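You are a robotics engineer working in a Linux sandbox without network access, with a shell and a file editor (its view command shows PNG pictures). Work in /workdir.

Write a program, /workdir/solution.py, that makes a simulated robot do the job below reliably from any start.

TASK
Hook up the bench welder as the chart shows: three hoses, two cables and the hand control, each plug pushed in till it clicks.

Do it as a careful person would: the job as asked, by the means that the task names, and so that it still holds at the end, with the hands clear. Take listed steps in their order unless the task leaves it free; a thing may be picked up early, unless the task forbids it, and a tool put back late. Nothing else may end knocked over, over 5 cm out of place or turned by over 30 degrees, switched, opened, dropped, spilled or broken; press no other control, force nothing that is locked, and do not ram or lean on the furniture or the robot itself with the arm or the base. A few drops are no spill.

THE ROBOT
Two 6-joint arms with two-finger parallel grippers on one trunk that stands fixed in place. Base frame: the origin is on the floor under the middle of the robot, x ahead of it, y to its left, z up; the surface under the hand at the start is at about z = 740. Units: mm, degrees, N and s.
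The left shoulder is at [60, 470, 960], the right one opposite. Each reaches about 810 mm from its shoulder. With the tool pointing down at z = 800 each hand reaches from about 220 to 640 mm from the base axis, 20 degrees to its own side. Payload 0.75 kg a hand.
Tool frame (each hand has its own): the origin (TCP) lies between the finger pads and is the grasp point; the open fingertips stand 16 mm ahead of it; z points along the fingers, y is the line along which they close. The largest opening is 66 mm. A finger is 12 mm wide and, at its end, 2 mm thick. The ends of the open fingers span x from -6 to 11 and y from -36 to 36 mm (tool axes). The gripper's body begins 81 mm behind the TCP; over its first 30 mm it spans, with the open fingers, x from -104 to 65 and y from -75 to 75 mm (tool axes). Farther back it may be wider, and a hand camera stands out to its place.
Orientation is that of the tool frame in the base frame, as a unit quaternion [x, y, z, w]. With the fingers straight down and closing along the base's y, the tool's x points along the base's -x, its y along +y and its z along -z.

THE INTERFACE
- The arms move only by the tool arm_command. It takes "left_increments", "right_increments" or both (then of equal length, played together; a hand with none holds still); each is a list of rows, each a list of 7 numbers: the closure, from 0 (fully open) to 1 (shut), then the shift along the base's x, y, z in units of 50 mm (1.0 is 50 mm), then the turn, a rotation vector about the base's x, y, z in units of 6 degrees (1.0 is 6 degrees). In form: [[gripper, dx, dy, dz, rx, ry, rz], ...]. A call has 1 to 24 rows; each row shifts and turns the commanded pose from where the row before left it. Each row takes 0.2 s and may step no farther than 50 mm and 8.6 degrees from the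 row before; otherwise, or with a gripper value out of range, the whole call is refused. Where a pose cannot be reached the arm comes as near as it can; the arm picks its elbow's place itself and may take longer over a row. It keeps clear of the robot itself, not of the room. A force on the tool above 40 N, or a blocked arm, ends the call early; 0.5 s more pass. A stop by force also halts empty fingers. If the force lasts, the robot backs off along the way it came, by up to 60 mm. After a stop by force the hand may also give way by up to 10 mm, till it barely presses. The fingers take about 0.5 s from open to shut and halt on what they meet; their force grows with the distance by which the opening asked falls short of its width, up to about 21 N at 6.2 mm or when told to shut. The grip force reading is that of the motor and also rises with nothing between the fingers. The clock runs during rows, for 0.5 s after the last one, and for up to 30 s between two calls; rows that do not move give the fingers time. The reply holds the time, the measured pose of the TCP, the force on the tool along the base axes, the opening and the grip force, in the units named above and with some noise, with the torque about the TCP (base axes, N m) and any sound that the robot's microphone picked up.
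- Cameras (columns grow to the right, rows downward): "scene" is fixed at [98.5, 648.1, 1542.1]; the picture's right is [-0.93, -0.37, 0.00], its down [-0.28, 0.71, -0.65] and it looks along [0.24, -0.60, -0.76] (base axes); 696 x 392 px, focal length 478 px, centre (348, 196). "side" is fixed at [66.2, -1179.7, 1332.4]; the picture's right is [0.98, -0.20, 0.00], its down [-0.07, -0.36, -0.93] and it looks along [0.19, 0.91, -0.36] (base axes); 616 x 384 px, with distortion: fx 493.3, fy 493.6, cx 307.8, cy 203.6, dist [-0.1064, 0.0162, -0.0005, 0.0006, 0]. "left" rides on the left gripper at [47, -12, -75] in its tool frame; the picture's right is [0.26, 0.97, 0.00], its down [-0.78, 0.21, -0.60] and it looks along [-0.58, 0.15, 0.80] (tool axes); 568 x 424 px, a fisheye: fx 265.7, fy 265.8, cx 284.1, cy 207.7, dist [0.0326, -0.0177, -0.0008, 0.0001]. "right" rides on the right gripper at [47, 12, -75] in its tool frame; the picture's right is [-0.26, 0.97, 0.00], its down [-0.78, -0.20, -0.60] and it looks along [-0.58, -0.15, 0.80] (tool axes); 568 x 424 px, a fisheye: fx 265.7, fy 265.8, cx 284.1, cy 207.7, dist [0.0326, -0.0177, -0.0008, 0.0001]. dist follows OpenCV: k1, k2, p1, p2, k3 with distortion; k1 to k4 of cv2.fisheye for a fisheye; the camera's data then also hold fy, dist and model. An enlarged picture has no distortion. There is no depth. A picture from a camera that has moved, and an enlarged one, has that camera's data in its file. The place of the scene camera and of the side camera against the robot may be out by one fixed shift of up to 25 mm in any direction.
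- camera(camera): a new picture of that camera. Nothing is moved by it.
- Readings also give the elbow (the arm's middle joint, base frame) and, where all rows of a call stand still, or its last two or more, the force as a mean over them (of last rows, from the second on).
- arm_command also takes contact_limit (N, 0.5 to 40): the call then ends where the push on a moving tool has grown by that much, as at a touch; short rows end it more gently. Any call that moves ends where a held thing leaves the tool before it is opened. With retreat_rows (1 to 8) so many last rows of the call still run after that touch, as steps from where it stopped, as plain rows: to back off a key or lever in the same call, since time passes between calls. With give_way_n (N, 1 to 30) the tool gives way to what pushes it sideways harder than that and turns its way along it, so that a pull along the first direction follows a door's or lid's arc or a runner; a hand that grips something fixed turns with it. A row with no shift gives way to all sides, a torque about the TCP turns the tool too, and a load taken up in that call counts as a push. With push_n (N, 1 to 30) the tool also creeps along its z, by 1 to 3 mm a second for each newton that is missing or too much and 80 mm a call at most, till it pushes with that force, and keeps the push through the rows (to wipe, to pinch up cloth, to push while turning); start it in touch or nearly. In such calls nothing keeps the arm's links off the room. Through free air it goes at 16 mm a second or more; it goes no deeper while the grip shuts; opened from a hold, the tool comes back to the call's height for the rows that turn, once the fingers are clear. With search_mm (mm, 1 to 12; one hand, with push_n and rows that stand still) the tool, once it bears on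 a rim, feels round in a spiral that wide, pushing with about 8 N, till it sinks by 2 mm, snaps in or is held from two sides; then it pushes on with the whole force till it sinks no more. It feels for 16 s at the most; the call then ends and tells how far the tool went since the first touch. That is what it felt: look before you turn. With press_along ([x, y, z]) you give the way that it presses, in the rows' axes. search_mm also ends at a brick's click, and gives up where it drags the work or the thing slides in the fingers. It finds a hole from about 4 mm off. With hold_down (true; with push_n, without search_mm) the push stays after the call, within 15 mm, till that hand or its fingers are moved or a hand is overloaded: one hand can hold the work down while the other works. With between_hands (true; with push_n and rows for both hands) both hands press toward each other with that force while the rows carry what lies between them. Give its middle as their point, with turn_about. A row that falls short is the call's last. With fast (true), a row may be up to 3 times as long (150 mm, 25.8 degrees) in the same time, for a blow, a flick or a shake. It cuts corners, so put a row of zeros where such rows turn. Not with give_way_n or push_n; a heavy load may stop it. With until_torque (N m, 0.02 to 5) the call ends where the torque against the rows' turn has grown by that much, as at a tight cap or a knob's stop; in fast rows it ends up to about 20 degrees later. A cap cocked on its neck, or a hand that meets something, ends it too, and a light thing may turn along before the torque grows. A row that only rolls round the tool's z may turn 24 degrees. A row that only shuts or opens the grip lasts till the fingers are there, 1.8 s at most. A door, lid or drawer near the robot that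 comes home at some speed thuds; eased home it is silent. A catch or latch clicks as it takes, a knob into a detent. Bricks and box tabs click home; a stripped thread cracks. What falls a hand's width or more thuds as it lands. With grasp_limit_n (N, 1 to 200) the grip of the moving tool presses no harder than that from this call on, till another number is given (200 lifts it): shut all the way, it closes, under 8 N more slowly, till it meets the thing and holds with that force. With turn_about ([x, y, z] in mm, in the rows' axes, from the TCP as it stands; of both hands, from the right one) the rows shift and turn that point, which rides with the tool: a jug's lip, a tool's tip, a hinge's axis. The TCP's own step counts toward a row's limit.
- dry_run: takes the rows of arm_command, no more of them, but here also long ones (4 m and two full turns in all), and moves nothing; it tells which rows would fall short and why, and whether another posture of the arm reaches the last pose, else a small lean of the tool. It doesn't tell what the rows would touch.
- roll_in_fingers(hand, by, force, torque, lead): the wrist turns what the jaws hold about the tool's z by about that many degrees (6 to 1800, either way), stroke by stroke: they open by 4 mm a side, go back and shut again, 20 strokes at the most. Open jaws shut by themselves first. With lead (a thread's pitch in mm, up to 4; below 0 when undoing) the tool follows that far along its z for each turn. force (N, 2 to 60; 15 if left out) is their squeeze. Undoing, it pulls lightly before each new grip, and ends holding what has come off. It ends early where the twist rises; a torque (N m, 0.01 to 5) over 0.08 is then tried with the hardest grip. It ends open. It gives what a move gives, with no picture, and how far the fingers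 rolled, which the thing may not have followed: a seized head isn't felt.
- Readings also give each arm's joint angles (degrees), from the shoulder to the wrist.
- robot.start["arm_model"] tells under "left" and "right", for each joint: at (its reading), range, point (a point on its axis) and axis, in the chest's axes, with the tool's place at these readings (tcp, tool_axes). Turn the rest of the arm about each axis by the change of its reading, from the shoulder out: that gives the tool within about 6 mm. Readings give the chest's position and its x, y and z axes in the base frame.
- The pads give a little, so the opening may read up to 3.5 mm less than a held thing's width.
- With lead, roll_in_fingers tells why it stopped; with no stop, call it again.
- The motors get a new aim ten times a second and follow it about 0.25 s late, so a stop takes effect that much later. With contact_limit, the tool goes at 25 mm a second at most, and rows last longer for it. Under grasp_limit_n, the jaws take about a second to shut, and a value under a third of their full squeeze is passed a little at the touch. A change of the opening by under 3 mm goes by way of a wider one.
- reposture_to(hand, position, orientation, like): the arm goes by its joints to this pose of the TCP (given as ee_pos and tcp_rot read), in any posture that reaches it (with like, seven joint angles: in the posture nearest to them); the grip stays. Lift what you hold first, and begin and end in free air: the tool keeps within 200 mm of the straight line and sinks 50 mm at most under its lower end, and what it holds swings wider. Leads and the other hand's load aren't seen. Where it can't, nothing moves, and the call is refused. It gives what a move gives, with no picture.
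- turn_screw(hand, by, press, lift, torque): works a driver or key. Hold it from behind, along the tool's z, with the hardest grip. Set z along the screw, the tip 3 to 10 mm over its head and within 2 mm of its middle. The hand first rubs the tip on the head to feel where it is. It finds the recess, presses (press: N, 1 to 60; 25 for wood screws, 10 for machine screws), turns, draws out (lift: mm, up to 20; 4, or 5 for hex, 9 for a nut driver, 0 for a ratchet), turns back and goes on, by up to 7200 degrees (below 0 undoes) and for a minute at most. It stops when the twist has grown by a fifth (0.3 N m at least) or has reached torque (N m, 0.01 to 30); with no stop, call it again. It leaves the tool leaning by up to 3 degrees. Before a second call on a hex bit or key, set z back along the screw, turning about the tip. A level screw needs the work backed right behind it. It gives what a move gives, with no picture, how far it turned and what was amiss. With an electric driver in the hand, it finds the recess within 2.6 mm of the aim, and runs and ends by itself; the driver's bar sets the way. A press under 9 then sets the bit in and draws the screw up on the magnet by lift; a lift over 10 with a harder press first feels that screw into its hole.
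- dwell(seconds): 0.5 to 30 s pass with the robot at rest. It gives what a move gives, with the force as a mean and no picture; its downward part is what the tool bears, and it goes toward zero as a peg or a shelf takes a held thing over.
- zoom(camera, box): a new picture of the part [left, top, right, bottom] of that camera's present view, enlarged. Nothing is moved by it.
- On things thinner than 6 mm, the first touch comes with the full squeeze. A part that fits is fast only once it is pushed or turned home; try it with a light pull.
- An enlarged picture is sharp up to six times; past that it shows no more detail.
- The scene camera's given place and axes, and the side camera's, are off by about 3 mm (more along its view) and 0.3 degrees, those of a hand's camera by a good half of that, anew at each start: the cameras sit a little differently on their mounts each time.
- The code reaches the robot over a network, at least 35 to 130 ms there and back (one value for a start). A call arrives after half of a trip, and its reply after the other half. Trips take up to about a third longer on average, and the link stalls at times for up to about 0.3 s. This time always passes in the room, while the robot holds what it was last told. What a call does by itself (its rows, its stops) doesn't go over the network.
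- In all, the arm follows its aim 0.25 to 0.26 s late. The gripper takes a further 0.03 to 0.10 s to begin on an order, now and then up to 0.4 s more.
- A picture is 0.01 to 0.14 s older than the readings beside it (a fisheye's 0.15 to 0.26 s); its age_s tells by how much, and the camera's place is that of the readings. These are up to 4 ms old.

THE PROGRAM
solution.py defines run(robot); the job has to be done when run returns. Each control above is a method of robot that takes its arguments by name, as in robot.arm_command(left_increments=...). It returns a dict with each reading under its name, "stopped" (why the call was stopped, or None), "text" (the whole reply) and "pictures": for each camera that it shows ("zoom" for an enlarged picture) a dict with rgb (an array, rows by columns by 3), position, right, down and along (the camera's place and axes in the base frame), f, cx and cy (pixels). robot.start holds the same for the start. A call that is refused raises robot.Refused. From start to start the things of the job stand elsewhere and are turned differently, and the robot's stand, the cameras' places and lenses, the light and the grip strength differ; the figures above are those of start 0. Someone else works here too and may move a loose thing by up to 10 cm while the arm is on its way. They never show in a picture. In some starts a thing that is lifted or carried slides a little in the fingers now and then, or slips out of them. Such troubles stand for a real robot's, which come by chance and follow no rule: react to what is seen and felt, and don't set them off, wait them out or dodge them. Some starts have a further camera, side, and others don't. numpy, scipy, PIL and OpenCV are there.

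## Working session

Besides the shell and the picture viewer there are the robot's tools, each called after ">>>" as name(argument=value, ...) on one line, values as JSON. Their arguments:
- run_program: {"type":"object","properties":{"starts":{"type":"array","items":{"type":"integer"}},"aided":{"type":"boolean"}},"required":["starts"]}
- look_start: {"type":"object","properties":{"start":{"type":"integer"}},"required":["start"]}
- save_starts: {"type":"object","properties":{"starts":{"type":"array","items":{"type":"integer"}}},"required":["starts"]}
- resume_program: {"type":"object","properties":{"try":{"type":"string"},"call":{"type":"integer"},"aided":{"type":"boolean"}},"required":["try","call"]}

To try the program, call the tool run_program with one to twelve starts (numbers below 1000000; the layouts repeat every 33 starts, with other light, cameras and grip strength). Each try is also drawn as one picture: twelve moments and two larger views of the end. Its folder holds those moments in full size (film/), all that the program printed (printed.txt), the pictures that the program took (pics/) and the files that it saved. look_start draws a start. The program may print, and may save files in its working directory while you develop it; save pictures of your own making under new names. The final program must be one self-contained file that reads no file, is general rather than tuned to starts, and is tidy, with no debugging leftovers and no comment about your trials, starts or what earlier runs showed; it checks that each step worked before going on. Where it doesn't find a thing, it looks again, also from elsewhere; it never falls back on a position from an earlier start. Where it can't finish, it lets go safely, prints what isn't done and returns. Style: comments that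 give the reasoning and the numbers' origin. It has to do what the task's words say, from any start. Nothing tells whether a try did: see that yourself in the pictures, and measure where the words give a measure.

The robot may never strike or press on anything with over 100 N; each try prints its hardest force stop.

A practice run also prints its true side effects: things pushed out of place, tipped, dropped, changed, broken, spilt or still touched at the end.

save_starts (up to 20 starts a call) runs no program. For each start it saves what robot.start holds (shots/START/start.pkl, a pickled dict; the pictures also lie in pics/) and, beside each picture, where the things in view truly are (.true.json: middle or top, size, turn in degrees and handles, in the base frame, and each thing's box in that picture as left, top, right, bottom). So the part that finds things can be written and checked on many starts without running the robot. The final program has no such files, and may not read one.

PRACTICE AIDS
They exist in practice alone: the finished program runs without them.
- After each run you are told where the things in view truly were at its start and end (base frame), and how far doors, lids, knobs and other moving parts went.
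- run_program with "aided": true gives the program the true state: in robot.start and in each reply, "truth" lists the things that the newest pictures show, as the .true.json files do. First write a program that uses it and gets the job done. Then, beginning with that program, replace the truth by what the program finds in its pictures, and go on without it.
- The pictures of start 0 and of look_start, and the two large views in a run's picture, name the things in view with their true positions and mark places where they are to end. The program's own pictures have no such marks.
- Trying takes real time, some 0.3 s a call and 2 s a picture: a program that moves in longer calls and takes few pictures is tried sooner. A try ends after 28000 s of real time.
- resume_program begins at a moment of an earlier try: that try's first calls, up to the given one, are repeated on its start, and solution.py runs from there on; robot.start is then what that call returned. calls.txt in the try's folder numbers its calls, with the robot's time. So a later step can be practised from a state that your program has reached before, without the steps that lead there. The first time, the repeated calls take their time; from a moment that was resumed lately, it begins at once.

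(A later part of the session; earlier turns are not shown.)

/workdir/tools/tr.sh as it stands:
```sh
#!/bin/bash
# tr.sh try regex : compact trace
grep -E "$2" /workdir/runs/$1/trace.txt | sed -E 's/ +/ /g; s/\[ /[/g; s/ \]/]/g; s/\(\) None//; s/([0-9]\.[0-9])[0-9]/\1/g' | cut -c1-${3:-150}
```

>>> run_program(starts=[872,905,938,971,891,892,893,894,895,896,898,899])

```text
start 872: the program ran to its end; ended at 789 s after 446 calls; force stops 0; side effects: none; picture: runs/056_start872/film.png
truly, at the start (base frame, mm): blue hose middle [345.0, 208.0, 746.0]; blue plug middle [431.0, 267.0, 748.0], turned -93.0 degrees; blue plug middle [419.0, 141.0, 748.0], turned -91.0 degrees; red hose middle [358.0, 208.0, 744.0]; red plug middle [470.0, 339.0, 748.0], turned -85.0 degrees; red plug middle [484.0, 89.0, 748.0], turned -89.0 degrees; green hose middle [285.0, -37.0, 747.0]; green plug middle [376.0, -7.0, 748.0], turned -108.0 degrees; green plug middle [342.0, -113.0, 747.0], turned -107.0 degrees; black cable middle [330.0, -72.0, 747.0]; black plug middle [455.0, 34.0, 751.0], turned -95.0 degrees; black plug middle [438.0, -197.0, 751.0], turned -95.0 degrees; yellow cable middle [339.0, -355.0, 745.0]; yellow plug middle [441.0, -322.0, 751.0], turned -112.0 degrees; yellow plug middle [389.0, -450.0, 751.0], turned -112.0 degrees; grey lead middle [319.0, -266.0, 745.0]
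truly, at the end (base frame, mm): blue hose middle [427.0, 230.0, 790.0]; blue plug middle [507.0, 295.0, 795.0], turned -90.0 degrees; blue plug middle [507.0, 165.0, 795.0], turned -90.0 degrees; red hose middle [392.0, 232.0, 773.0]; red plug middle [507.0, 357.0, 795.0], turned -90.0 degrees; red plug middle [507.0, 105.0, 795.0], turned -90.0 degrees; green hose middle [431.0, -71.0, 790.0]; green plug middle [508.0, -15.0, 795.0], turned -90.0 degrees; green plug middle [508.0, -128.0, 795.0], turned -90.0 degrees; black cable middle [387.0, -69.0, 779.0]; black plug middle [503.0, 45.0, 795.0], turned -91.0 degrees; black plug middle [503.0, -186.0, 795.0], turned -90.0 degrees; yellow cable middle [421.0, -370.0, 789.0]; yellow plug middle [503.0, -302.0, 795.0], turned -90.0 degrees; yellow plug middle [502.0, -440.0, 795.0], turned -90.0 degrees; grey lead middle [383.0, -274.0, 768.0]
All eleven plugs have clicked and are still in.

start 905: the program ran to its end; ended at 695 s after 409 calls; force stops 0; side effects: none; picture: runs/056_start905/film.png
truly, at the start (base frame, mm): blue hose middle [345.0, 208.0, 746.0]; blue plug middle [431.0, 267.0, 748.0], turned -93.0 degrees; blue plug middle [419.0, 141.0, 748.0], turned -91.0 degrees; red hose middle [358.0, 208.0, 744.0]; red plug middle [471.0, 339.0, 748.0], turned -85.0 degrees; red plug middle [484.0, 89.0, 748.0], turned -89.0 degrees; green hose middle [285.0, -37.0, 747.0]; green plug middle [376.0, -7.0, 748.0], turned -108.0 degrees; green plug middle [342.0, -113.0, 747.0], turned -107.0 degrees; black cable middle [330.0, -72.0, 747.0]; black plug middle [455.0, 34.0, 751.0], turned -95.0 degrees; black plug middle [438.0, -197.0, 751.0], turned -95.0 degrees;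 yellow cable middle [339.0, -355.0, 745.0]; yellow plug middle [441.0, -322.0, 751.0], turned -112.0 degrees; yellow plug middle [389.0, -450.0, 751.0], turned -112.0 degrees; grey lead middle [319.0, -266.0, 745.0]
truly, at the end (base frame, mm): blue hose middle [427.0, 230.0, 791.0]; blue plug middle [507.0, 295.0, 795.0], turned -90.0 degrees; blue plug middle [507.0, 165.0, 795.0], turned -90.0 degrees; red hose middle [392.0, 232.0, 773.0]; red plug middle [508.0, 357.0, 795.0], turned -90.0 degrees; red plug middle [507.0, 105.0, 795.0], turned -90.0 degrees; green hose middle [431.0, -66.0, 789.0]; green plug middle [508.0, -15.0, 795.0], turned -90.0 degrees; green plug middle [508.0, -128.0, 795.0], turned -91.0 degrees; black cable middle [399.0, -94.0, 789.0]; black plug middle [502.0, 44.0, 795.0], turned -89.0 degrees; black plug middle [503.0, -187.0, 795.0], turned -89.0 degrees; yellow cable middle [421.0, -370.0, 788.0]; yellow plug middle [503.0, -302.0, 795.0], turned -90.0 degrees; yellow plug middle [503.0, -440.0, 795.0], turned -90.0 degrees; grey lead middle [385.0, -274.0, 768.0]
All eleven plugs have clicked and are still in.

start 938: the program ran to its end; ended at 687 s after 393 calls; force stops 0; side effects: none; picture: runs/056_start938/film.png
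truly, at the start (base frame, mm): blue hose middle [345.0, 208.0, 746.0]; blue plug middle [431.0, 267.0, 748.0], turned -93.0 degrees; blue plug middle [419.0, 141.0, 748.0], turned -91.0 degrees; red hose middle [358.0, 208.0, 744.0]; red plug middle [471.0, 339.0, 748.0], turned -85.0 degrees; red plug middle [484.0, 89.0, 748.0], turned -89.0 degrees; green hose middle [285.0, -37.0, 747.0]; green plug middle [376.0, -7.0, 748.0], turned -108.0 degrees; green plug middle [342.0, -113.0, 747.0], turned -107.0 degrees; black cable middle [330.0, -72.0, 747.0]; black plug middle [455.0, 34.0, 751.0], turned -95.0 degrees; black plug middle [438.0, -197.0, 751.0], turned -95.0 degrees; yellow cable middle [339.0, -355.0, 745.0]; yellow plug middle [441.0, -322.0, 751.0], turned -112.0 degrees; yellow plug middle [389.0, -450.0, 751.0], turned -112.0 degrees; grey lead middle [319.0, -266.0, 745.0]
truly, at the end (base frame, mm): blue hose middle [427.0, 230.0, 791.0]; blue plug middle [507.0, 295.0, 795.0], turned -90.0 degrees; blue plug middle [507.0, 165.0, 795.0], turned -91.0 degrees; red hose middle [391.0, 232.0, 772.0]; red plug middle [506.0, 357.0, 795.0], turned -90.0 degrees; red plug middle [507.0, 105.0, 795.0], turned -90.0 degrees; green hose middle [431.0, -68.0, 789.0]; green plug middle [508.0, -15.0, 795.0], turned -90.0 degrees; green plug middle [508.0, -128.0, 795.0], turned -91.0 degrees; black cable middle [399.0, -94.0, 790.0]; black plug middle [503.0, 45.0, 795.0], turned -90.0 degrees; black plug middle [502.0, -187.0, 795.0], turned -88.0 degrees; yellow cable middle [421.0, -370.0, 788.0]; yellow plug middle [503.0, -302.0, 795.0], turned -90.0 degrees; yellow plug middle [502.0, -440.0, 795.0], turned -90.0 degrees; grey lead middle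 [385.0, -275.0, 768.0]
All eleven plugs have clicked and are still in.

start 971: the program ran to its end; ended at 710 s after 433 calls; force stops 0; side effects: none; picture: runs/056_start971/film.png
truly, at the start (base frame, mm): blue hose middle [345.0, 208.0, 746.0]; blue plug middle [431.0, 267.0, 748.0], turned -93.0 degrees; blue plug middle [419.0, 141.0, 748.0], turned -91.0 degrees; red hose middle [358.0, 208.0, 744.0]; red plug middle [471.0, 339.0, 748.0], turned -85.0 degrees; red plug middle [484.0, 89.0, 748.0], turned -89.0 degrees; green hose middle [285.0, -37.0, 747.0]; green plug middle [376.0, -7.0, 748.0], turned -108.0 degrees; green plug middle [342.0, -113.0, 747.0], turned -107.0 degrees; black cable middle [330.0, -72.0, 747.0]; black plug middle [455.0, 34.0, 751.0], turned -95.0 degrees; black plug middle [438.0, -197.0, 751.0], turned -95.0 degrees; yellow cable middle [339.0, -355.0, 745.0]; yellow plug middle [441.0, -322.0, 751.0], turned -112.0 degrees; yellow plug middle [389.0, -450.0, 751.0], turned -112.0 degrees; grey lead middle [319.0, -266.0, 745.0]
truly, at the end (base frame, mm): blue hose middle [428.0, 230.0, 790.0]; blue plug middle [507.0, 295.0, 795.0], turned -90.0 degrees; blue plug middle [507.0, 165.0, 795.0], turned -90.0 degrees; red hose middle [391.0, 232.0, 774.0]; red plug middle [507.0, 357.0, 795.0], turned -90.0 degrees; red plug middle [508.0, 105.0, 795.0], turned -90.0 degrees; green hose middle [431.0, -71.0, 789.0]; green plug middle [508.0, -15.0, 795.0], turned -90.0 degrees; green plug middle [508.0, -128.0, 795.0], turned -90.0 degrees; black cable middle [387.0, -70.0, 779.0]; black plug middle [503.0, 45.0, 795.0], turned -90.0 degrees; black plug middle [503.0, -186.0, 795.0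], turned -90.0 degrees; yellow cable middle [421.0, -370.0, 788.0]; yellow plug middle [503.0, -302.0, 795.0], turned -90.0 degrees; yellow plug middle [503.0, -440.0, 795.0], turned -90.0 degrees; grey lead middle [385.0, -274.0, 769.0]
All eleven plugs have clicked and are still in.

start 891: the program ran to its end; ended at 609 s after 388 calls; force stops 0; side effects: none; picture: runs/056_start891/film.png
truly, at the start (base frame, mm): blue hose middle [330.0, 251.0, 744.0]; blue plug middle [395.0, 331.0, 748.0], turned -78.0 degrees; blue plug middle [422.0, 203.0, 748.0], turned -78.0 degrees; red hose middle [271.0, 234.0, 744.0]; red plug middle [356.0, 385.0, 748.0], turned -76.0 degrees; red plug middle [416.0, 140.0, 748.0], turned -76.0 degrees; green hose middle [314.0, -15.0, 744.0]; green plug middle [392.0, 41.0, 747.0], turned -91.0 degrees; green plug middle [391.0, -72.0, 747.0], turned -91.0 degrees; black cable middle [239.0, -51.0, 744.0]; black plug middle [336.0, 82.0, 751.0], turned -80.0 degrees; black plug middle [374.0, -145.0, 751.0], turned -80.0 degrees; yellow cable middle [299.0, -366.0, 745.0]; yellow plug middle [360.0, -278.0, 751.0], turned -75.0 degrees; yellow plug middle [396.0, -411.0, 751.0], turned -75.0 degrees; grey lead middle [252.0, -236.0, 745.0]
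truly, at the end (base frame, mm): blue hose middle [375.0, 282.0, 791.0]; blue plug middle [450.0, 349.0, 795.0], turned -92.0 degrees; blue plug middle [457.0, 215.0, 795.0], turned -90.0 degrees; red hose middle [340.0, 284.0, 774.0]; red plug middle [452.0, 411.0, 795.0], turned -92.0 degrees; red plug middle [457.0, 155.0, 795.0], turned -90.0 degrees; green hose middle [377.0, -16.0, 791.0]; green plug middle [457.0, 35.0, 795.0], turned -90.0 degrees; green plug middle [452.0, -78.0, 795.0], turned -97.0 degrees; black cable middle [329.0, -11.0, 778.0]; black plug middle [453.0, 95.0, 795.0], turned -90.0 degrees; black plug middle [439.0, -134.0, 795.0], turned -97.0 degrees; yellow cable middle [358.0, -318.0, 788.0]; yellow plug middle [424.0, -250.0, 795.0], turned -97.0 degrees; yellow plug middle [453.0, -390.0, 795.0], turned -90.0 degrees; grey lead middle [319.0, -226.0, 768.0]
All eleven plugs have clicked and are still in.

start 892: the program ran to its end; ended at 674 s after 413 calls; force stops 0; side effects: none; picture: runs/056_start892/film.png
truly, at the start (base frame, mm): blue hose middle [338.0, 297.0, 744.0]; blue plug middle [394.0, 383.0, 748.0], turned -72.0 degrees; blue plug middle [433.0, 259.0, 748.0], turned -72.0 degrees; red hose middle [257.0, 337.0, 744.0]; red plug middle [377.0, 460.0, 748.0], turned -91.0 degrees; red plug middle [373.0, 208.0, 748.0], turned -91.0 degrees; green hose middle [391.0, 88.0, 744.0]; green plug middle [468.0, 145.0, 747.0], turned -90.0 degrees; green plug middle [468.0, 32.0, 747.0], turned -90.0 degrees; black cable middle [287.0, -26.0, 744.0]; black plug middle [342.0, 129.0, 751.0], turned -64.0 degrees; black plug middle [443.0, -78.0, 751.0], turned -64.0 degrees; yellow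 cable middle [290.0, -252.0, 745.0]; yellow plug middle [359.0, -178.0, 751.0], turned -95.0 degrees; yellow plug middle [348.0, -316.0, 751.0], turned -94.0 degrees; grey lead middle [333.0, -149.0, 745.0]
truly, at the end (base frame, mm): blue hose middle [430.0, 329.0, 791.0]; blue plug middle [513.0, 396.0, 795.0], turned -85.0 degrees; blue plug middle [507.0, 265.0, 795.0], turned -90.0 degrees; red hose middle [391.0, 329.0, 773.0]; red plug middle [507.0, 458.0, 795.0], turned -85.0 degrees; red plug middle [507.0, 205.0, 795.0], turned -90.0 degrees; green hose middle [433.0, 33.0, 791.0]; green plug middle [508.0, 85.0, 795.0], turned -90.0 degrees; green plug middle [514.0, -21.0, 795.0], turned -93.0 degrees; black cable middle [386.0, 36.0, 778.0]; black plug middle [503.0, 145.0, 795.0], turned -90.0 degrees; black plug middle [506.0, -79.0, 795.0], turned -94.0 degrees; yellow cable middle [437.0, -274.0, 789.0]; yellow plug middle [497.0, -195.0, 795.0], turned -93.0 degrees; yellow plug middle [503.0, -340.0, 795.0], turned -91.0 degrees; grey lead middle [381.0, -157.0, 768.0]
All eleven plugs have clicked and are still in.

start 893: the program ran to its end; ended at 1283 s after 750 calls; force stops 16, the hardest at 45 N; side effects: none; picture: runs/056_start893/film.png
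truly, at the start (base frame, mm): blue hose middle [401.0, 435.0, 744.0]; blue plug middle [504.0, 438.0, 748.0], turned -127.0 degrees; blue plug middle [425.0, 335.0, 748.0], turned -127.0 degrees; red hose middle [319.0, 367.0, 744.0]; red plug middle [431.0, 498.0, 748.0], turned -87.0 degrees; red plug middle [443.0, 246.0, 748.0], turned -87.0 degrees; green hose middle [416.0, 139.0, 744.0]; green plug middle [512.0, 169.0, 747.0], turned -112.0 degrees; green plug middle [469.0, 64.0, 747.0], turned -112.0 degrees; black cable middle [333.0, 42.0, 744.0]; black plug middle [412.0, 187.0, 751.0], turned -73.0 degrees; black plug middle [479.0, -35.0, 751.0], turned -73.0 degrees; yellow cable middle [409.0, -242.0, 745.0]; yellow plug middle [497.0, -180.0, 751.0], turned -95.0 degrees; yellow plug middle [485.0, -318.0, 751.0], turned -95.0 degrees; grey lead middle [376.0, -97.0, 745.0]
truly, at the end (base frame, mm): blue hose middle [478.0, 377.0, 790.0]; blue plug middle [560.0, 441.0, 795.0], turned -86.0 degrees; blue plug middle [556.0, 315.0, 795.0], turned -90.0 degrees; red hose middle [440.0, 376.0, 771.0]; red plug middle [555.0, 502.0, 795.0], turned -86.0 degrees; red plug middle [557.0, 255.0, 795.0], turned -90.0 degrees; green hose middle [487.0, 68.0, 788.0]; green plug middle [558.0, 135.0, 795.0], turned -90.0 degrees; green plug middle [567.0, 16.0, 795.0], turned -91.0 degrees; black cable middle [386.0, 100.0, 760.0]; black plug middle [553.0, 195.0, 794.0], turned -90.0 degrees; black plug middle [440.0, -28.0, 751.0], turned -94.0 degrees; yellow cable middle [474.0, -222.0, 789.0]; yellow plug middle [560.0, -158.0, 795.0], turned -91.0 degrees; yellow plug middle [553.0, -290.0, 795.0], turned -90.0 degrees; grey lead middle [440.0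, -111.0, 767.0]
Not done: the black plug is not in the welder's MINUS socket: the socket does not show.

start 894: the program ran to its end; ended at 750 s after 457 calls; force stops 0; side effects: none; picture: runs/056_start894/film.png
truly, at the start (base frame, mm): blue hose middle [385.0, 199.0, 750.0]; blue plug middle [457.0, 270.0, 748.0], turned -84.0 degrees; blue plug middle [472.0, 141.0, 748.0], turned -84.0 degrees; red hose middle [245.0, 298.0, 744.0]; red plug middle [365.0, 422.0, 748.0], turned -91.0 degrees; red plug middle [361.0, 170.0, 748.0], turned -91.0 degrees; green hose middle [326.0, 19.0, 744.0]; green plug middle [411.0, 63.0, 747.0], turned -99.0 degrees; green plug middle [394.0, -49.0, 747.0], turned -99.0 degrees; black cable middle [272.0, -8.0, 744.0]; black plug middle [363.0, 128.0, 751.0], turned -78.0 degrees; black plug middle [410.0, -98.0, 751.0], turned -78.0 degrees; yellow cable middle [345.0, -260.0, 745.0]; yellow plug middle [425.0, -189.0, 751.0], turned -88.0 degrees; yellow plug middle [429.0, -327.0, 751.0], turned -88.0 degrees; grey lead middle [321.0, -151.0, 745.0]
truly, at the end (base frame, mm): blue hose middle [453.0, 328.0, 794.0]; blue plug middle [555.0, 385.0, 795.0], turned -77.0 degrees; blue plug middle [507.0, 265.0, 795.0], turned -90.0 degrees; red hose middle [405.0, 322.0, 769.0]; red plug middle [539.0, 445.0, 795.0], turned -75.0 degrees; red plug middle [507.0, 205.0, 795.0], turned -91.0 degrees; green hose middle [427.0, 31.0, 790.0]; green plug middle [507.0, 85.0, 795.0], turned -90.0 degrees; green plug middle [501.0, -33.0, 795.0], turned -96.0 degrees; black cable middle [379.0, 36.0, 778.0]; black plug middle [503.0, 145.0, 794.0], turned -90.0 degrees; black plug middle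 [489.0, -90.0, 795.0], turned -97.0 degrees; yellow cable middle [408.0, -271.0, 788.0]; yellow plug middle [475.0, -205.0, 795.0], turned -97.0 degrees; yellow plug middle [503.0, -340.0, 795.0], turned -90.0 degrees; grey lead middle [361.0, -161.0, 767.0]
All eleven plugs have clicked and are still in.

start 895: the program ran to its end; ended at 644 s after 393 calls; force stops 0; side effects: none; picture: runs/056_start895/film.png
truly, at the start (base frame, mm): blue hose middle [390.0, 214.0, 744.0]; blue plug middle [477.0, 269.0, 748.0], turned -97.0 degrees; blue plug middle [461.0, 140.0, 748.0], turned -97.0 degrees; red hose middle [388.0, 205.0, 744.0]; red plug middle [483.0, 348.0, 748.0], turned -80.0 degrees; red plug middle [525.0, 100.0, 748.0], turned -80.0 degrees; green hose middle [388.0, -79.0, 744.0]; green plug middle [451.0, -7.0, 747.0], turned -78.0 degrees; green plug middle [475.0, -117.0, 747.0], turned -78.0 degrees; black cable middle [333.0, -30.0, 744.0]; black plug middle [475.0, 53.0, 751.0], turned -104.0 degrees; black plug middle [418.0, -171.0, 751.0], turned -104.0 degrees; yellow cable middle [362.0, -420.0, 745.0]; yellow plug middle [412.0, -325.0, 751.0], turned -68.0 degrees; yellow plug middle [464.0, -453.0, 751.0], turned -68.0 degrees; grey lead middle [367.0, -249.0, 745.0]
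truly, at the end (base frame, mm): blue hose middle [494.0, 229.0, 791.0]; blue plug middle [592.0, 286.0, 795.0], turned -84.0 degrees; blue plug middle [557.0, 165.0, 795.0], turned -90.0 degrees; red hose middle [455.0, 228.0, 771.0]; red plug middle [586.0, 348.0, 795.0], turned -84.0 degrees; red plug middle [557.0, 105.0, 795.0], turned -91.0 degrees; green hose middle [479.0, -71.0, 790.0]; green plug middle [558.0, -15.0, 795.0], turned -90.0 degrees; green plug middle [554.0, -136.0, 795.0], turned -97.0 degrees; black cable middle [431.0, -66.0, 779.0]; black plug middle [553.0, 45.0, 795.0], turned -90.0 degrees; black plug middle [542.0, -193.0, 795.0], turned -97.0 degrees; yellow cable middle [459.0, -374.0, 788.0]; yellow plug middle [526.0, -308.0, 795.0], turned -97.0 degrees; yellow plug middle [553.0, -440.0, 795.0], turned -90.0 degrees; grey lead middle [414.0, -262.0, 769.0]
All eleven plugs have clicked and are still in.

start 896: the program ran to its end; ended at 698 s after 426 calls; force stops 0; side effects: none; picture: runs/056_start896/film.png
truly, at the start (base frame, mm): blue hose middle [370.0, 261.0, 744.0]; blue plug middle [457.0, 315.0, 748.0], turned -98.0 degrees; blue plug middle [440.0, 186.0, 748.0], turned -96.0 degrees; red hose middle [380.0, 224.0, 744.0]; red plug middle [479.0, 365.0, 748.0], turned -81.0 degrees; red plug middle [516.0, 115.0, 748.0], turned -82.0 degrees; green hose middle [384.0, -74.0, 744.0]; green plug middle [445.0, 0.0, 747.0], turned -76.0 degrees; green plug middle [472.0, -110.0, 747.0], turned -76.0 degrees; black cable middle [336.0, -67.0, 744.0]; black plug middle [457.0, 45.0, 751.0], turned -92.0 degrees; black plug middle [450.0, -186.0, 751.0], turned -92.0 degrees; yellow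 cable middle [376.0, -422.0, 745.0]; yellow plug middle [432.0, -331.0, 751.0], turned -72.0 degrees; yellow plug middle [475.0, -462.0, 751.0], turned -72.0 degrees; grey lead middle [361.0, -235.0, 745.0]
truly, at the end (base frame, mm): blue hose middle [478.0, 225.0, 790.0]; blue plug middle [561.0, 286.0, 795.0], turned -88.0 degrees; blue plug middle [557.0, 165.0, 795.0], turned -90.0 degrees; red hose middle [440.0, 226.0, 773.0]; red plug middle [557.0, 348.0, 795.0], turned -88.0 degrees; red plug middle [557.0, 105.0, 795.0], turned -90.0 degrees; green hose middle [469.0, -70.0, 791.0]; green plug middle [557.0, -15.0, 795.0], turned -90.0 degrees; green plug middle [534.0, -134.0, 795.0], turned -92.0 degrees; black cable middle [424.0, -68.0, 777.0]; black plug middle [552.0, 45.0, 795.0], turned -90.0 degrees; black plug middle [527.0, -192.0, 794.0], turned -92.0 degrees; yellow cable middle [457.0, -377.0, 788.0]; yellow plug middle [524.0, -308.0, 795.0], turned -92.0 degrees; yellow plug middle [553.0, -440.0, 795.0], turned -90.0 degrees; grey lead middle [403.0, -257.0, 768.0]
All eleven plugs have clicked and are still in.

start 898: the program ran to its end; ended at 632 s after 386 calls; force stops 0; side effects: none; picture: runs/056_start898/film.png
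truly, at the start (base frame, mm): blue hose middle [353.0, 258.0, 744.0]; blue plug middle [385.0, 356.0, 748.0], turned -57.0 degrees; blue plug middle [455.0, 247.0, 748.0], turned -57.0 degrees; red hose middle [334.0, 268.0, 744.0]; red plug middle [438.0, 406.0, 748.0], turned -84.0 degrees; red plug middle [465.0, 155.0, 748.0], turned -84.0 degrees; green hose middle [353.0, -48.0, 744.0]; green plug middle [422.0, 19.0, 747.0], turned -83.0 degrees; green plug middle [437.0, -93.0, 747.0], turned -83.0 degrees; black cable middle [274.0, -20.0, 744.0]; black plug middle [394.0, 92.0, 751.0], turned -92.0 degrees; black plug middle [388.0, -139.0, 751.0], turned -92.0 degrees; yellow cable middle [304.0, -316.0, 745.0]; yellow plug middle [375.0, -233.0, 751.0], turned -83.0 degrees; yellow plug middle [392.0, -370.0, 751.0], turned -83.0 degrees; grey lead middle [336.0, -187.0, 745.0]
truly, at the end (base frame, mm): blue hose middle [413.0, 276.0, 790.0]; blue plug middle [477.0, 349.0, 795.0], turned -86.0 degrees; blue plug middle [507.0, 215.0, 795.0], turned -90.0 degrees; red hose middle [376.0, 276.0, 772.0]; red plug middle [473.0, 410.0, 795.0], turned -86.0 degrees; red plug middle [507.0, 155.0, 795.0], turned -90.0 degrees; green hose middle [435.0, -18.0, 790.0]; green plug middle [508.0, 35.0, 795.0], turned -91.0 degrees; green plug middle [518.0, -73.0, 795.0], turned -95.0 degrees; black cable middle [387.0, -14.0, 778.0]; black plug middle [503.0, 95.0, 795.0], turned -90.0 degrees; black plug middle [508.0, -130.0, 795.0], turned -96.0 degrees; yellow cable middle [420.0, -319.0, 788.0]; yellow plug middle [496.0, -246.0, 795.0], turned -95.0 degrees; yellow plug middle [503.0, -390.0, 795.0], turned -90.0 degrees; grey lead middle [380.0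, -201.0, 768.0]
All eleven plugs have clicked and are still in.

start 899: the program ran to its end; ended at 621 s after 388 calls; force stops 0; side effects: none; picture: runs/056_start899/film.png
truly, at the start (base frame, mm): blue hose middle [259.0, 367.0, 744.0]; blue plug middle [343.0, 425.0, 748.0], turned -95.0 degrees; blue plug middle [333.0, 295.0, 748.0], turned -95.0 degrees; red hose middle [248.0, 389.0, 744.0]; red plug middle [389.0, 488.0, 748.0], turned -102.0 degrees; red plug middle [337.0, 241.0, 748.0], turned -102.0 degrees; green hose middle [259.0, 81.0, 744.0]; green plug middle [334.0, 136.0, 747.0], turned -92.0 degrees; green plug middle [339.0, 30.0, 747.0], turned -87.0 degrees; black cable middle [269.0, 75.0, 745.0]; black plug middle [385.0, 195.0, 751.0], turned -85.0 degrees; black plug middle [389.0, -34.0, 751.0], turned -87.0 degrees; yellow cable middle [272.0, -210.0, 745.0]; yellow plug middle [371.0, -192.0, 751.0], turned -117.0 degrees; yellow plug middle [308.0, -315.0, 751.0], turned -117.0 degrees; grey lead middle [285.0, -101.0, 745.0]
truly, at the end (base frame, mm): blue hose middle [380.0, 371.0, 790.0]; blue plug middle [465.0, 435.0, 795.0], turned -80.0 degrees; blue plug middle [457.0, 315.0, 795.0], turned -90.0 degrees; red hose middle [337.0, 368.0, 772.0]; red plug middle [454.0, 495.0, 795.0], turned -79.0 degrees; red plug middle [458.0, 255.0, 795.0], turned -90.0 degrees; green hose middle [381.0, 78.0, 790.0]; green plug middle [457.0, 135.0, 795.0], turned -90.0 degrees; green plug middle [459.0, 23.0, 795.0], turned -88.0 degrees; black cable middle [337.0, 80.0, 778.0]; black plug middle [453.0, 195.0, 795.0], turned -90.0 degrees; black plug middle [454.0, -35.0, 794.0], turned -88.0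 degrees; yellow cable middle [375.0, -212.0, 788.0]; yellow plug middle [458.0, -150.0, 795.0], turned -89.0 degrees; yellow plug middle [453.0, -290.0, 795.0], turned -90.0 degrees; grey lead middle [336.0, -115.0, 768.0]
All eleven plugs have clicked and are still in.
```

```bash
cd /workdir; tools/tr.sh 056_start893 'SETBACK|OVER|ROLL|DRAWN|lay down|=====|bench|EVENT.*(pop|thud|stopped|force)' 260 | head -120
```

```text
c29 p11 bench ([571.7 471.2 3.7] [570.3 223.9 -0.1] [579.6 -65.6 -2.5] [569.9 -290.8 0.2]) (([0.7 -0.3 -0.0 -1.4 0.2 0.5] [-0.1 0.6 2.0 -0.0 0.0 -0.0]) ([0.9 1.1 -0.9 -4.3 0.2 0.2] [-0.9 -0.5 1.5 -0.0 -0.0 0.]))
c29 p11 ===== blue SUPPLY try 0 [573.7 440.2 795.]
c63 p17 ===== blue COLD try 0 [570.6 313.9 795.]
c93 p22 ===== red RETURN try 0 [569.6 502.1 795.]
c130 p29 ===== red HOT try 0 [570.4 253.9 795.]
c158 p34 ===== green GAS try 0 [570.0 133.9 795.]
c188 p39 ===== green GAS try 0 [583.5 21.3 795.]
c216 p44 ===== black POWER try 0 [570.2 193.9 795.]
c248 p50 ===== black MINUS try 0 [580.9 -36.6 795.]
c273 p54 EVENT snap stopped in row 10 (right hand): the arm was blocked; the commanded pose is now the measured one
c280 p55 ===== yellow PLUS try 0 [575.8 -152.5 795.]
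c309 p60 ===== yellow WORK try 0 [569.9 -290.8 795.]
c338 p65 ===== grey REMOTE try 0 [578.4 -94.5 795.]
c363 p69 EVENT None stopped in row 3 (right hand): the force on the tool passed its limit at 40 N (the readings are from after the stop); the commanded pose is now the measured one
c363 p69 SETBACK the arm was stopped
c365 p69 lay down [509.8 -95.3 746.7] [511.6 -55.4 748.8] [61.3 61.9 71.5]
c370 p69 ===== grey REMOTE try 1 [578.4 -94.5 795.]
c381 p72 SETBACK the hand came down on something
c384 p72 ===== grey REMOTE try 2 [578.4 -94.5 795.]
c397 p75 DRAWN OUT
c400 p75 EVENT None stopped in row 4 (right hand): the force on the tool passed its limit at 40 N (the readings are from after the stop); the commanded pose is now the measured one
c400 p75 SETBACK the arm was stopped
c402 p75 EVENT None stopped in row 4 (right hand): the force on the tool passed its limit at 40 N (the readings are from after the stop); the commanded pose is now the measured one
c402 p75 SETBACK in recovery the arm was stopped
c407 p75 EVENT None stopped in row 5 (right hand): the force on the tool passed its limit at 41 N (the readings are from after the stop); the commanded pose is now the measured one
c407 p75 SETBACK in recovery the arm was stopped
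c410 p75 EVENT None stopped in row 3 (right hand): the force on the tool passed its limit at 41 N (the readings are from after the stop); the commanded pose is now the measured one
c410 p75 SETBACK in recovery the arm was stopped
c413 p75 EVENT None stopped in row 4 (right hand): the force on the tool passed its limit at 40 N (the readings are from after the stop); the commanded pose is now the measured one
c413 p75 SETBACK in recovery the arm was stopped
c416 p75 EVENT None stopped in row 3 (right hand): the force on the tool passed its limit at 41 N (the readings are from after the stop); the commanded pose is now the measured one
c416 p75 SETBACK in recovery the arm was stopped
c416 p75 ===== grey REMOTE try 3 [578.4 -94.5 795.]
c418 p75 EVENT None stopped (right hand): the force on the tool passed its limit at 40 N (the readings are from after the stop); the commanded pose is now the measured one
c419 p75 EVENT None stopped in row 3 (right hand): the force on the tool passed its limit at 40 N (the readings are from after the stop); the commanded pose is now the measured one
c419 p75 SETBACK the arm was stopped
c422 p75 EVENT None stopped in row 3 (right hand): the force on the tool passed its limit at 40 N (the readings are from after the stop); the commanded pose is now the measured one
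c422 p75 SETBACK in recovery the arm was stopped
c425 p75 EVENT None stopped in row 3 (right hand): the force on the tool passed its limit at 42 N (the readings are from after the stop); the commanded pose is now the measured one
c425 p75 SETBACK in recovery the arm was stopped
c428 p75 EVENT None stopped in row 3 (right hand): the force on the tool passed its limit at 43 N (the readings are from after the stop); the commanded pose is now the measured one
c428 p75 SETBACK in recovery the arm was stopped
c431 p75 EVENT None stopped in row 3 (right hand): the force on the tool passed its limit at 42 N (the readings are from after the stop); the commanded pose is now the measured one
c431 p75 SETBACK in recovery the arm was stopped
c434 p75 EVENT None stopped in row 3 (right hand): the force on the tool passed its limit at 40 N (the readings are from after the stop); the commanded pose is now the measured one
c434 p75 SETBACK in recovery the arm was stopped
c436 p75 EVENT None stopped (right hand): the force on the tool passed its limit at 40 N (the readings are from after the stop); the commanded pose is now the measured one
c437 p75 EVENT None stopped in row 3 (right hand): the force on the tool passed its limit at 45 N (the readings are from after the stop); the commanded pose is now the measured one
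c437 p75 SETBACK the arm was stopped
c438 p75 EVENT pop None
c463 p85 ===== black MINUS try 1 [580.9 -36.6 795.]
c479 p89 SETBACK the socket does not show
c481 p89 lay down [506.8 -114.3 748.5] [511.2 -14.4 750.8] [111.0 111.8 112.5]
c486 p89 ===== black MINUS try 2 [580.9 -36.6 795.]
c502 p93 SETBACK the socket does not show
c504 p93 lay down [515.1 -4.4 747.8] [441.1 18.9 750.8] [146.5 157.4 166.8]
c509 p93 ===== black MINUS try 3 [580.9 -36.6 795.]
c525 p97 SETBACK the socket does not show
c527 p97 lay down [439.5 20.0 748.8] [438.2 -9.8 750.8] [43.3 46.5 48.3]
c532 p97 ===== black MINUS try 4 [580.9 -36.6 795.]
c548 p101 SETBACK the socket does not show
c550 p101 lay down [442.5 -8.7 748.7] [442.1 -18.7 750.8] [26.4 34.1 36.5]
c555 p101 ===== black MINUS try 5 [580.9 -36.6 795.]
c571 p105 SETBACK the socket does not show
c573 p105 lay down [441.1 -25.0 748.5] [442.9 14.9 750.8] [72.6 74.7 76.]
c578 p105 ===== black MINUS try 6 [580.9 -36.6 795.]
c594 p109 SETBACK the socket does not show
c596 p109 lay down [445.6 18.7 748.7] [444.3 -11.2 750.8] [42.7 45.9 50.5]
c601 p109 ===== grey REMOTE try 4 [578.4 -94.5 795.]
c656 p126 ===== black MINUS try 7 [580.9 -36.6 795.]
c672 p130 SETBACK the socket does not show
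c674 p130 lay down [444.4 -12.9 748.5] [444.4 -12.9 750.8] [26.9 34.0 36.9]
c679 p130 ===== black MINUS try 8 [580.9 -36.6 795.]
c695 p134 SETBACK the socket does not show
c697 p134 lay down [451.3 -11.2 748.8] [450.4 -31.2 750.8] [30.2 34.9 35.3]
c702 p134 ===== black MINUS try 9 [580.9 -36.6 795.]
c718 p138 SETBACK the socket does not show
c720 p138 lay down [452.1 -33.8 748.4] [452.1 -33.8 750.8] [24. 39. 39.1]
```

View /workdir/runs/056_start893/film.png

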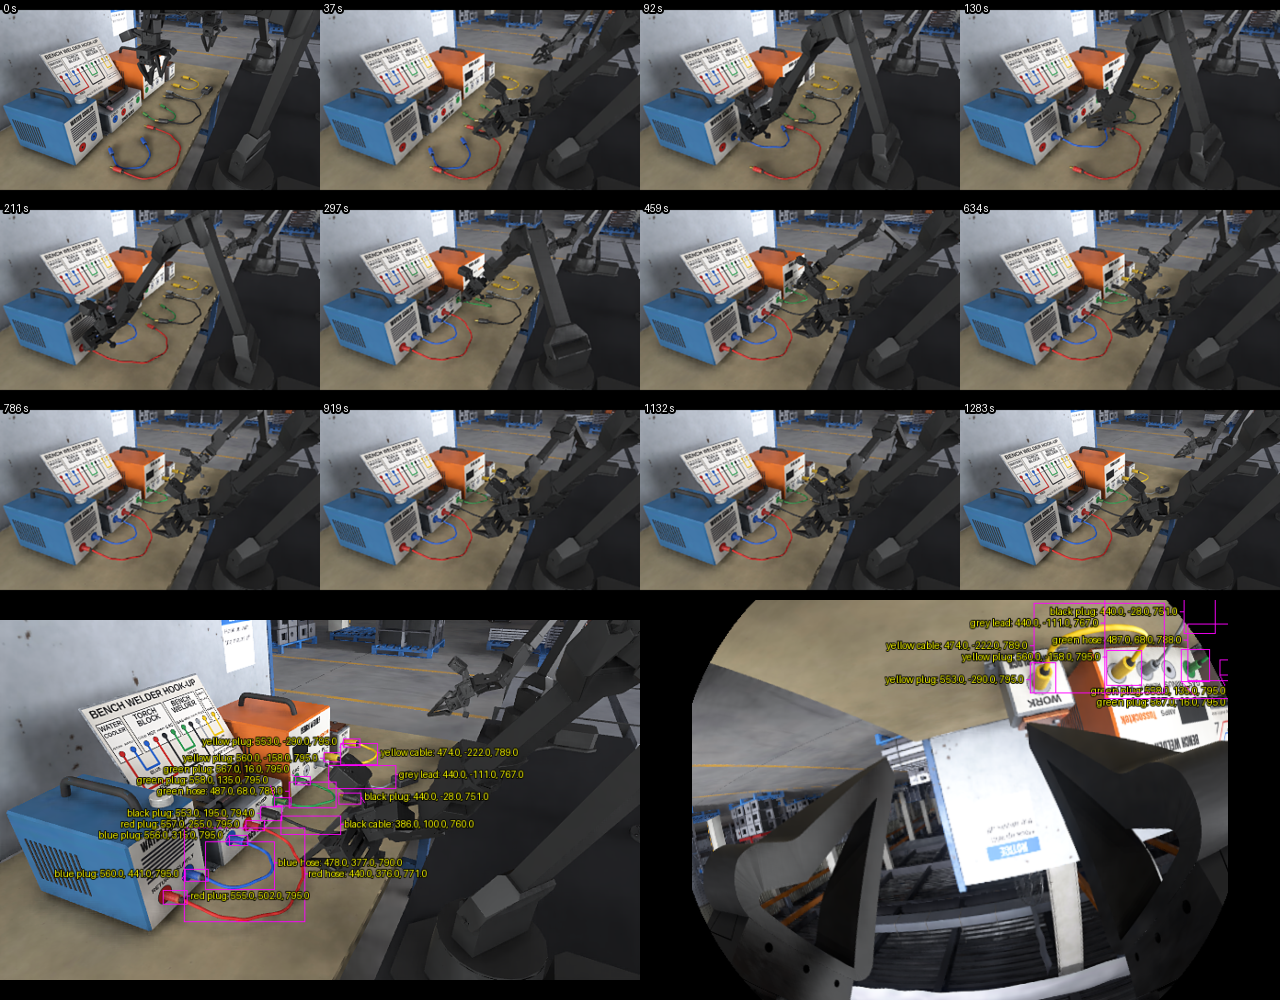

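```bash
cd /workdir && cat tools/tr.sh; awk '/^c(24[89]|2[5-7][0-9]|33[89]|3[4-9][0-9]|40[0-3]) /' runs/056_start893/trace.txt | sed -E 's/([0-9]\.[0-9])[0-9]+/\1/g; s/ +/ /g' | cut -c1-220 | head -150
```

```text
#!/bin/bash
# tr.sh try regex : compact trace
grep -E "$2" /workdir/runs/$1/trace.txt | sed -E 's/ +/ /g; s/\[ /[/g; s/ \]/]/g; s/\(\) None//; s/([0-9]\.[0-9])[0-9]/\1/g' | cut -c1-${3:-150}
c248 p50 inspect black POWER [-0.1 0.1 -0.7 ] 0.7 hole [-0.3 -1.5 1.7] empty False DONE
c248 p50 ===== black MINUS try 0 [580.9 -36.6 795. ]
c250 p51 plug black 0 [500.7 -48.0 748.5] -7.6 0.6 score 1.4 support 0.6 merit 0.2 lead aslant
c250 p51 plug black 13 [439.2 -45.1 756.0] -179.9 -12.7 score 0.7 support 0.2 merit -0.6 aslant
c250 p51 plug black 13 [541.5 280.2 758.4 ] 164.2 -19.2 score 0.6 support 0.3 merit -0.6 lead aslant
c250 p51 plug black 26 [589.8 73.5 760.5] 8.9 -12.1 score 0.8 support 0.4 merit -0.3 lead aslant
c250 p51 plug black 26 [543.6 270.7 739.4] 141.1 -25.5 score 0.8 support 0.4 merit -0.4 lead aslant
c250 p51 plug black 26 [424.5 -46.4 765.2] -174.9 -14.6 score 0.6 support 0.2 merit -0.7 aslant
c250 p51 plan 13.6 right 0 0 0
c254 p52 close black [496.6 -49.2 748.6] -7.3 -0.5 support 0.6
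c255 p52 down 18 [-8.7 5.3 18.2 ]
c256 p52 down 7.5 [-0.3 -0.4 7.5]
c257 p52 down -1.5 [-0.2 0.8 -0.6]
c257 p52 touch [-0.2 0.8 -0.6] [-7. -9.3 4.5]
c259 p52 shut [-0.0 1.1 -0.6] [-2.4 -4.3 1.0] 20.4 [24.7 -0. -8.7]
c260 p52 depth 11.4
c262 p53 fits [25.1 0.0 -8.8] [57.3 -0.0 -0.0] 0.6 [25.3 0.0 -8.8] [57.3 -0.0 0.0] 0.6
c262 p53 ring [-0.4 -3.8 -2.7] 0.5 tip [-15.4 7.9 -12.5]
c265 p54 fits [25.1 0.1 -8.7] [57.3 -0.0 0.0] 0.7 [25.1 0.1 -8.7] [57.3 -0.0 0.0] 0.6
c265 p54 ring [-0.5 -3.5 -2.5] 0.3 tip [-13.1 -1.8 0.8]
c268 p54 enter 0 0 [-4.6 1.4 0.7] [ 4.6 -0.9 -0.6] [-10.4 -9.8 2.1]
c269 p54 push 4 [0.3 0. ] [-11.1 -0.7 -0.7] [-10.8 -10.0 1.9]
c270 p54 push 9 [0.3 0. ] [-7.1 -1.0 -0.8] [-14.6 -10.1 -0.0]
c271 p54 push 14 [0.9 0.2] [-3.7 -1.0 -0.9] [-20.1 -12.0 -0.4]
c272 p54 push 18 [1.6 0.7] [-0.9 -1.1 -0.3] [-24.6 -12.6 -0.6]
c273 p54 EVENT snap stopped in row 10 (right hand): the arm was blocked; the commanded pose is now the measured one
c273 p54 push 21 [2.6 0.7] [ 1. -0.4 0.0] [-3.0 -3.0 1.3 ]
c338 p65 inspect yellow WORK [ 0.8 -0.1 -1.0] 0.6 hole [-0.2 -2.9 -1.8] empty False DONE
c338 p65 ===== grey REMOTE try 0 [578.4 -94.5 795. ]
c340 p66 plug grey 0 [509.6 -95.0 747.9] -8.0 0.1 score 1.4 support 0.6 merit 0.2 lead aslant
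c340 p66 plug grey 13 [ 568.4 -259.6 754.2] -54.1 -20.0 score 0.6 support 0.3 merit -0.5 aslant
c340 p66 plug grey 26 [ 574.5 -253.2 750.2] 43.2 -24.9 score 0.9 support 0.3 merit -0.2 aslant
c340 p66 plug grey 26 [ 571.4 -324.3 757.8] -50.1 -23.1 score 0.8 support 0.4 merit -0.4 lead 
c340 p66 plan 0.0 right 0 0 0
c343 p67 close grey [509.8 -95.3 746.7] -8.2 0.1 support 0.6
c344 p67 down 18 [ 0.7 1.6 18.2]
c345 p67 down 7.5 [-0.5 -0.5 6.7]
c346 p67 down -1.5 [-0.4 -0.6 -1.8]
c346 p67 touch [-0.4 -0.6 -1.8] [-6.7 -7.7 4.3]
c348 p67 shut [-0.3 -0.5 -1.4] [ 2.6 4. -0.1] 16.3 [21.7 0. -9.6]
c349 p67 depth 10.2
c351 p68 fits [ 22.4 -0.7 -11.7] [57.1 -1.4 -3.4] 0.5 [ 22.1 -0.1 -10.9] [57.2 -0.4 -2.0] 0.4
c351 p68 ring [-0.1 -3.4 -2.7] 0.4 tip [-18.1 7.9 -16.1]
c354 p69 fits [ 22.5 -0.8 -11.6] [57.1 -1.7 -3.1] 0.4 [ 28.4 -1.8 -15.0] [57.0 -0.2 -5.0] 0.4
c354 p69 ring [-0.2 -3.4 -2.8] 0.2 tip [-10.7 -0.4 0.0]
c357 p69 enter 0 0 [-3.3 0.5 1.0] [ 4.0 -1.2 -2.4] [-11.3 -8.5 1.6]
c358 p69 enter 0 3 [-3.3 0.5 1.0] [ 4.4 -1.4 -2.1] [ 4.2 8.2 -10.0]
c359 p69 push 4 [1.8 4.1] [-6.9 -1.2 -2.0] [-13.7 -12.8 -1.8]
c360 p69 push 9 [3.0 7.8] [-3.4 -1.4 0.6] [-15.8 -11.0 -3.5]
c361 p69 push 14 [4.9 7.8] [-1.1 -1.5 1.9] [-27.9 -18.8 -1.2]
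c362 p69 push 18 [7.0 4.3] [-0.8 -1.3 2.0] [-29.1 -18.6 2.3]
c363 p69 EVENT None stopped in row 3 (right hand): the force on the tool passed its limit at 40 N (the readings are from after the stop); the commanded pose is now the measured one
c363 p69 SETBACK the arm was stopped
c365 p69 lay down [509.8 -95.3 746.7] [511.6 -55.4 748.8] [61.3 61.9 71.5]
c370 p69 ===== grey REMOTE try 1 [578.4 -94.5 795. ]
c374 p70 inspect grey REMOTE [-5.4 -0.2 -1.8] 0.1 hole [-0.1 -3.2 -2.5] empty True OPEN
c376 p71 plug grey 0 [527.2 -46.7 748.4] 4.7 0.5 score 1.4 support 0.5 merit 0.1 lead aslant
c376 p71 plug grey 13 [571.4 129.2 750.8] 46.7 -21.5 score 0.7 support 0.2 merit -0.5 lead 
c376 p71 plug grey 26 [567.6 134.9 753.7 ] -59.7 -17.0 score 1.1 support 0.2 merit -0.3 aslant
c376 p71 plug grey 26 [ 567.3 -251.4 750.7] -35.4 -25.6 score 0.8 support 0.4 merit -0.3 lead 
c376 p71 plug grey 26 [ 608.1 -221.5 755.4] -25.6 -22.5 score 0.8 support 0.4 merit -0.2 lead 
c376 p71 plan 0.0 right 0 3 0
c379 p72 close grey [528.3 -46.8 746.4] 4.1 0.1 support 0.6
c380 p72 down 18 [-0.1 4.1 26.3]
c381 p72 down 7.5 [ 3.5 5.6 21.3]
c381 p72 SETBACK the hand came down on something
c384 p72 ===== grey REMOTE try 2 [578.4 -94.5 795. ]
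c387 p73 inspect grey REMOTE [-6.0 -0.2 -1.5] 0.1 hole [-0.1 -3.5 -2.4] empty True OPEN
c389 p74 plug grey 0 [527.1 -47.3 748.0] 0.8 -0.7 score 1.4 support 0.4 merit 0.0 lead aslant
c389 p74 plug grey 13 [519.4 -47.6 747.8] -4.1 -11.5 score 1.5 support 0.4 merit -0.0 lead aslant
c389 p74 plug grey 13 [504.6 -50.2 741.8] 179.0 -9.1 score 0.6 support 0.2 merit -0.6 aslant
c389 p74 plug grey 13 [ 569.7 -257.8 756.5] -51.8 -4.9 score 0.6 support 0.2 merit -0.7 aslant
c389 p74 plug grey 26 [511.7 -46.4 750. ] -6.6 -18.2 score 1.3 support 0.4 merit -0.0 lead aslant
c389 p74 plug grey 26 [ 562.7 -248.5 750.3] -50.7 -25.0 score 0.8 support 0.3 merit -0.3 lead 
c389 p74 plug grey 26 [ 572.9 -252.4 750.4] 54.8 -20.8 score 0.7 support 0.3 merit -0.5 lead aslant
c389 p74 plug grey 26 [515.2 -51.3 749.1 ] 179.2 -22.0 score 0.6 support 0.3 merit -0.6 aslant
c389 p74 plan 0.0 right 0 0 0
c392 p75 close grey [527.6 -47.0 746.6] 4.1 -0.0 support 0.6
c393 p75 down 18 [ 2.7 0.7 26.4]
c394 p75 down 7.5 [-1.4 -0.3 4.5]
c395 p75 down -1.5 [-0.7 -1.2 -2.8]
c395 p75 touch [-0.7 -1.2 -2.8] [-5.8 -7.2 7.3]
c397 p75 shut [-1.6 -0.0 -2.3] [3.8 5.6 1.4] 16.3 [23.2 -0. -8.6]
c397 p75 DRAWN OUT
c399 p75 depth 11.2
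c400 p75 EVENT None stopped in row 4 (right hand): the force on the tool passed its limit at 40 N (the readings are from after the stop); the commanded pose is now the measured one
c400 p75 SETBACK the arm was stopped
c402 p75 EVENT None stopped in row 4 (right hand): the force on the tool passed its limit at 40 N (the readings are from after the stop); the commanded pose is now the measured one
c402 p75 SETBACK in recovery the arm was stopped
```

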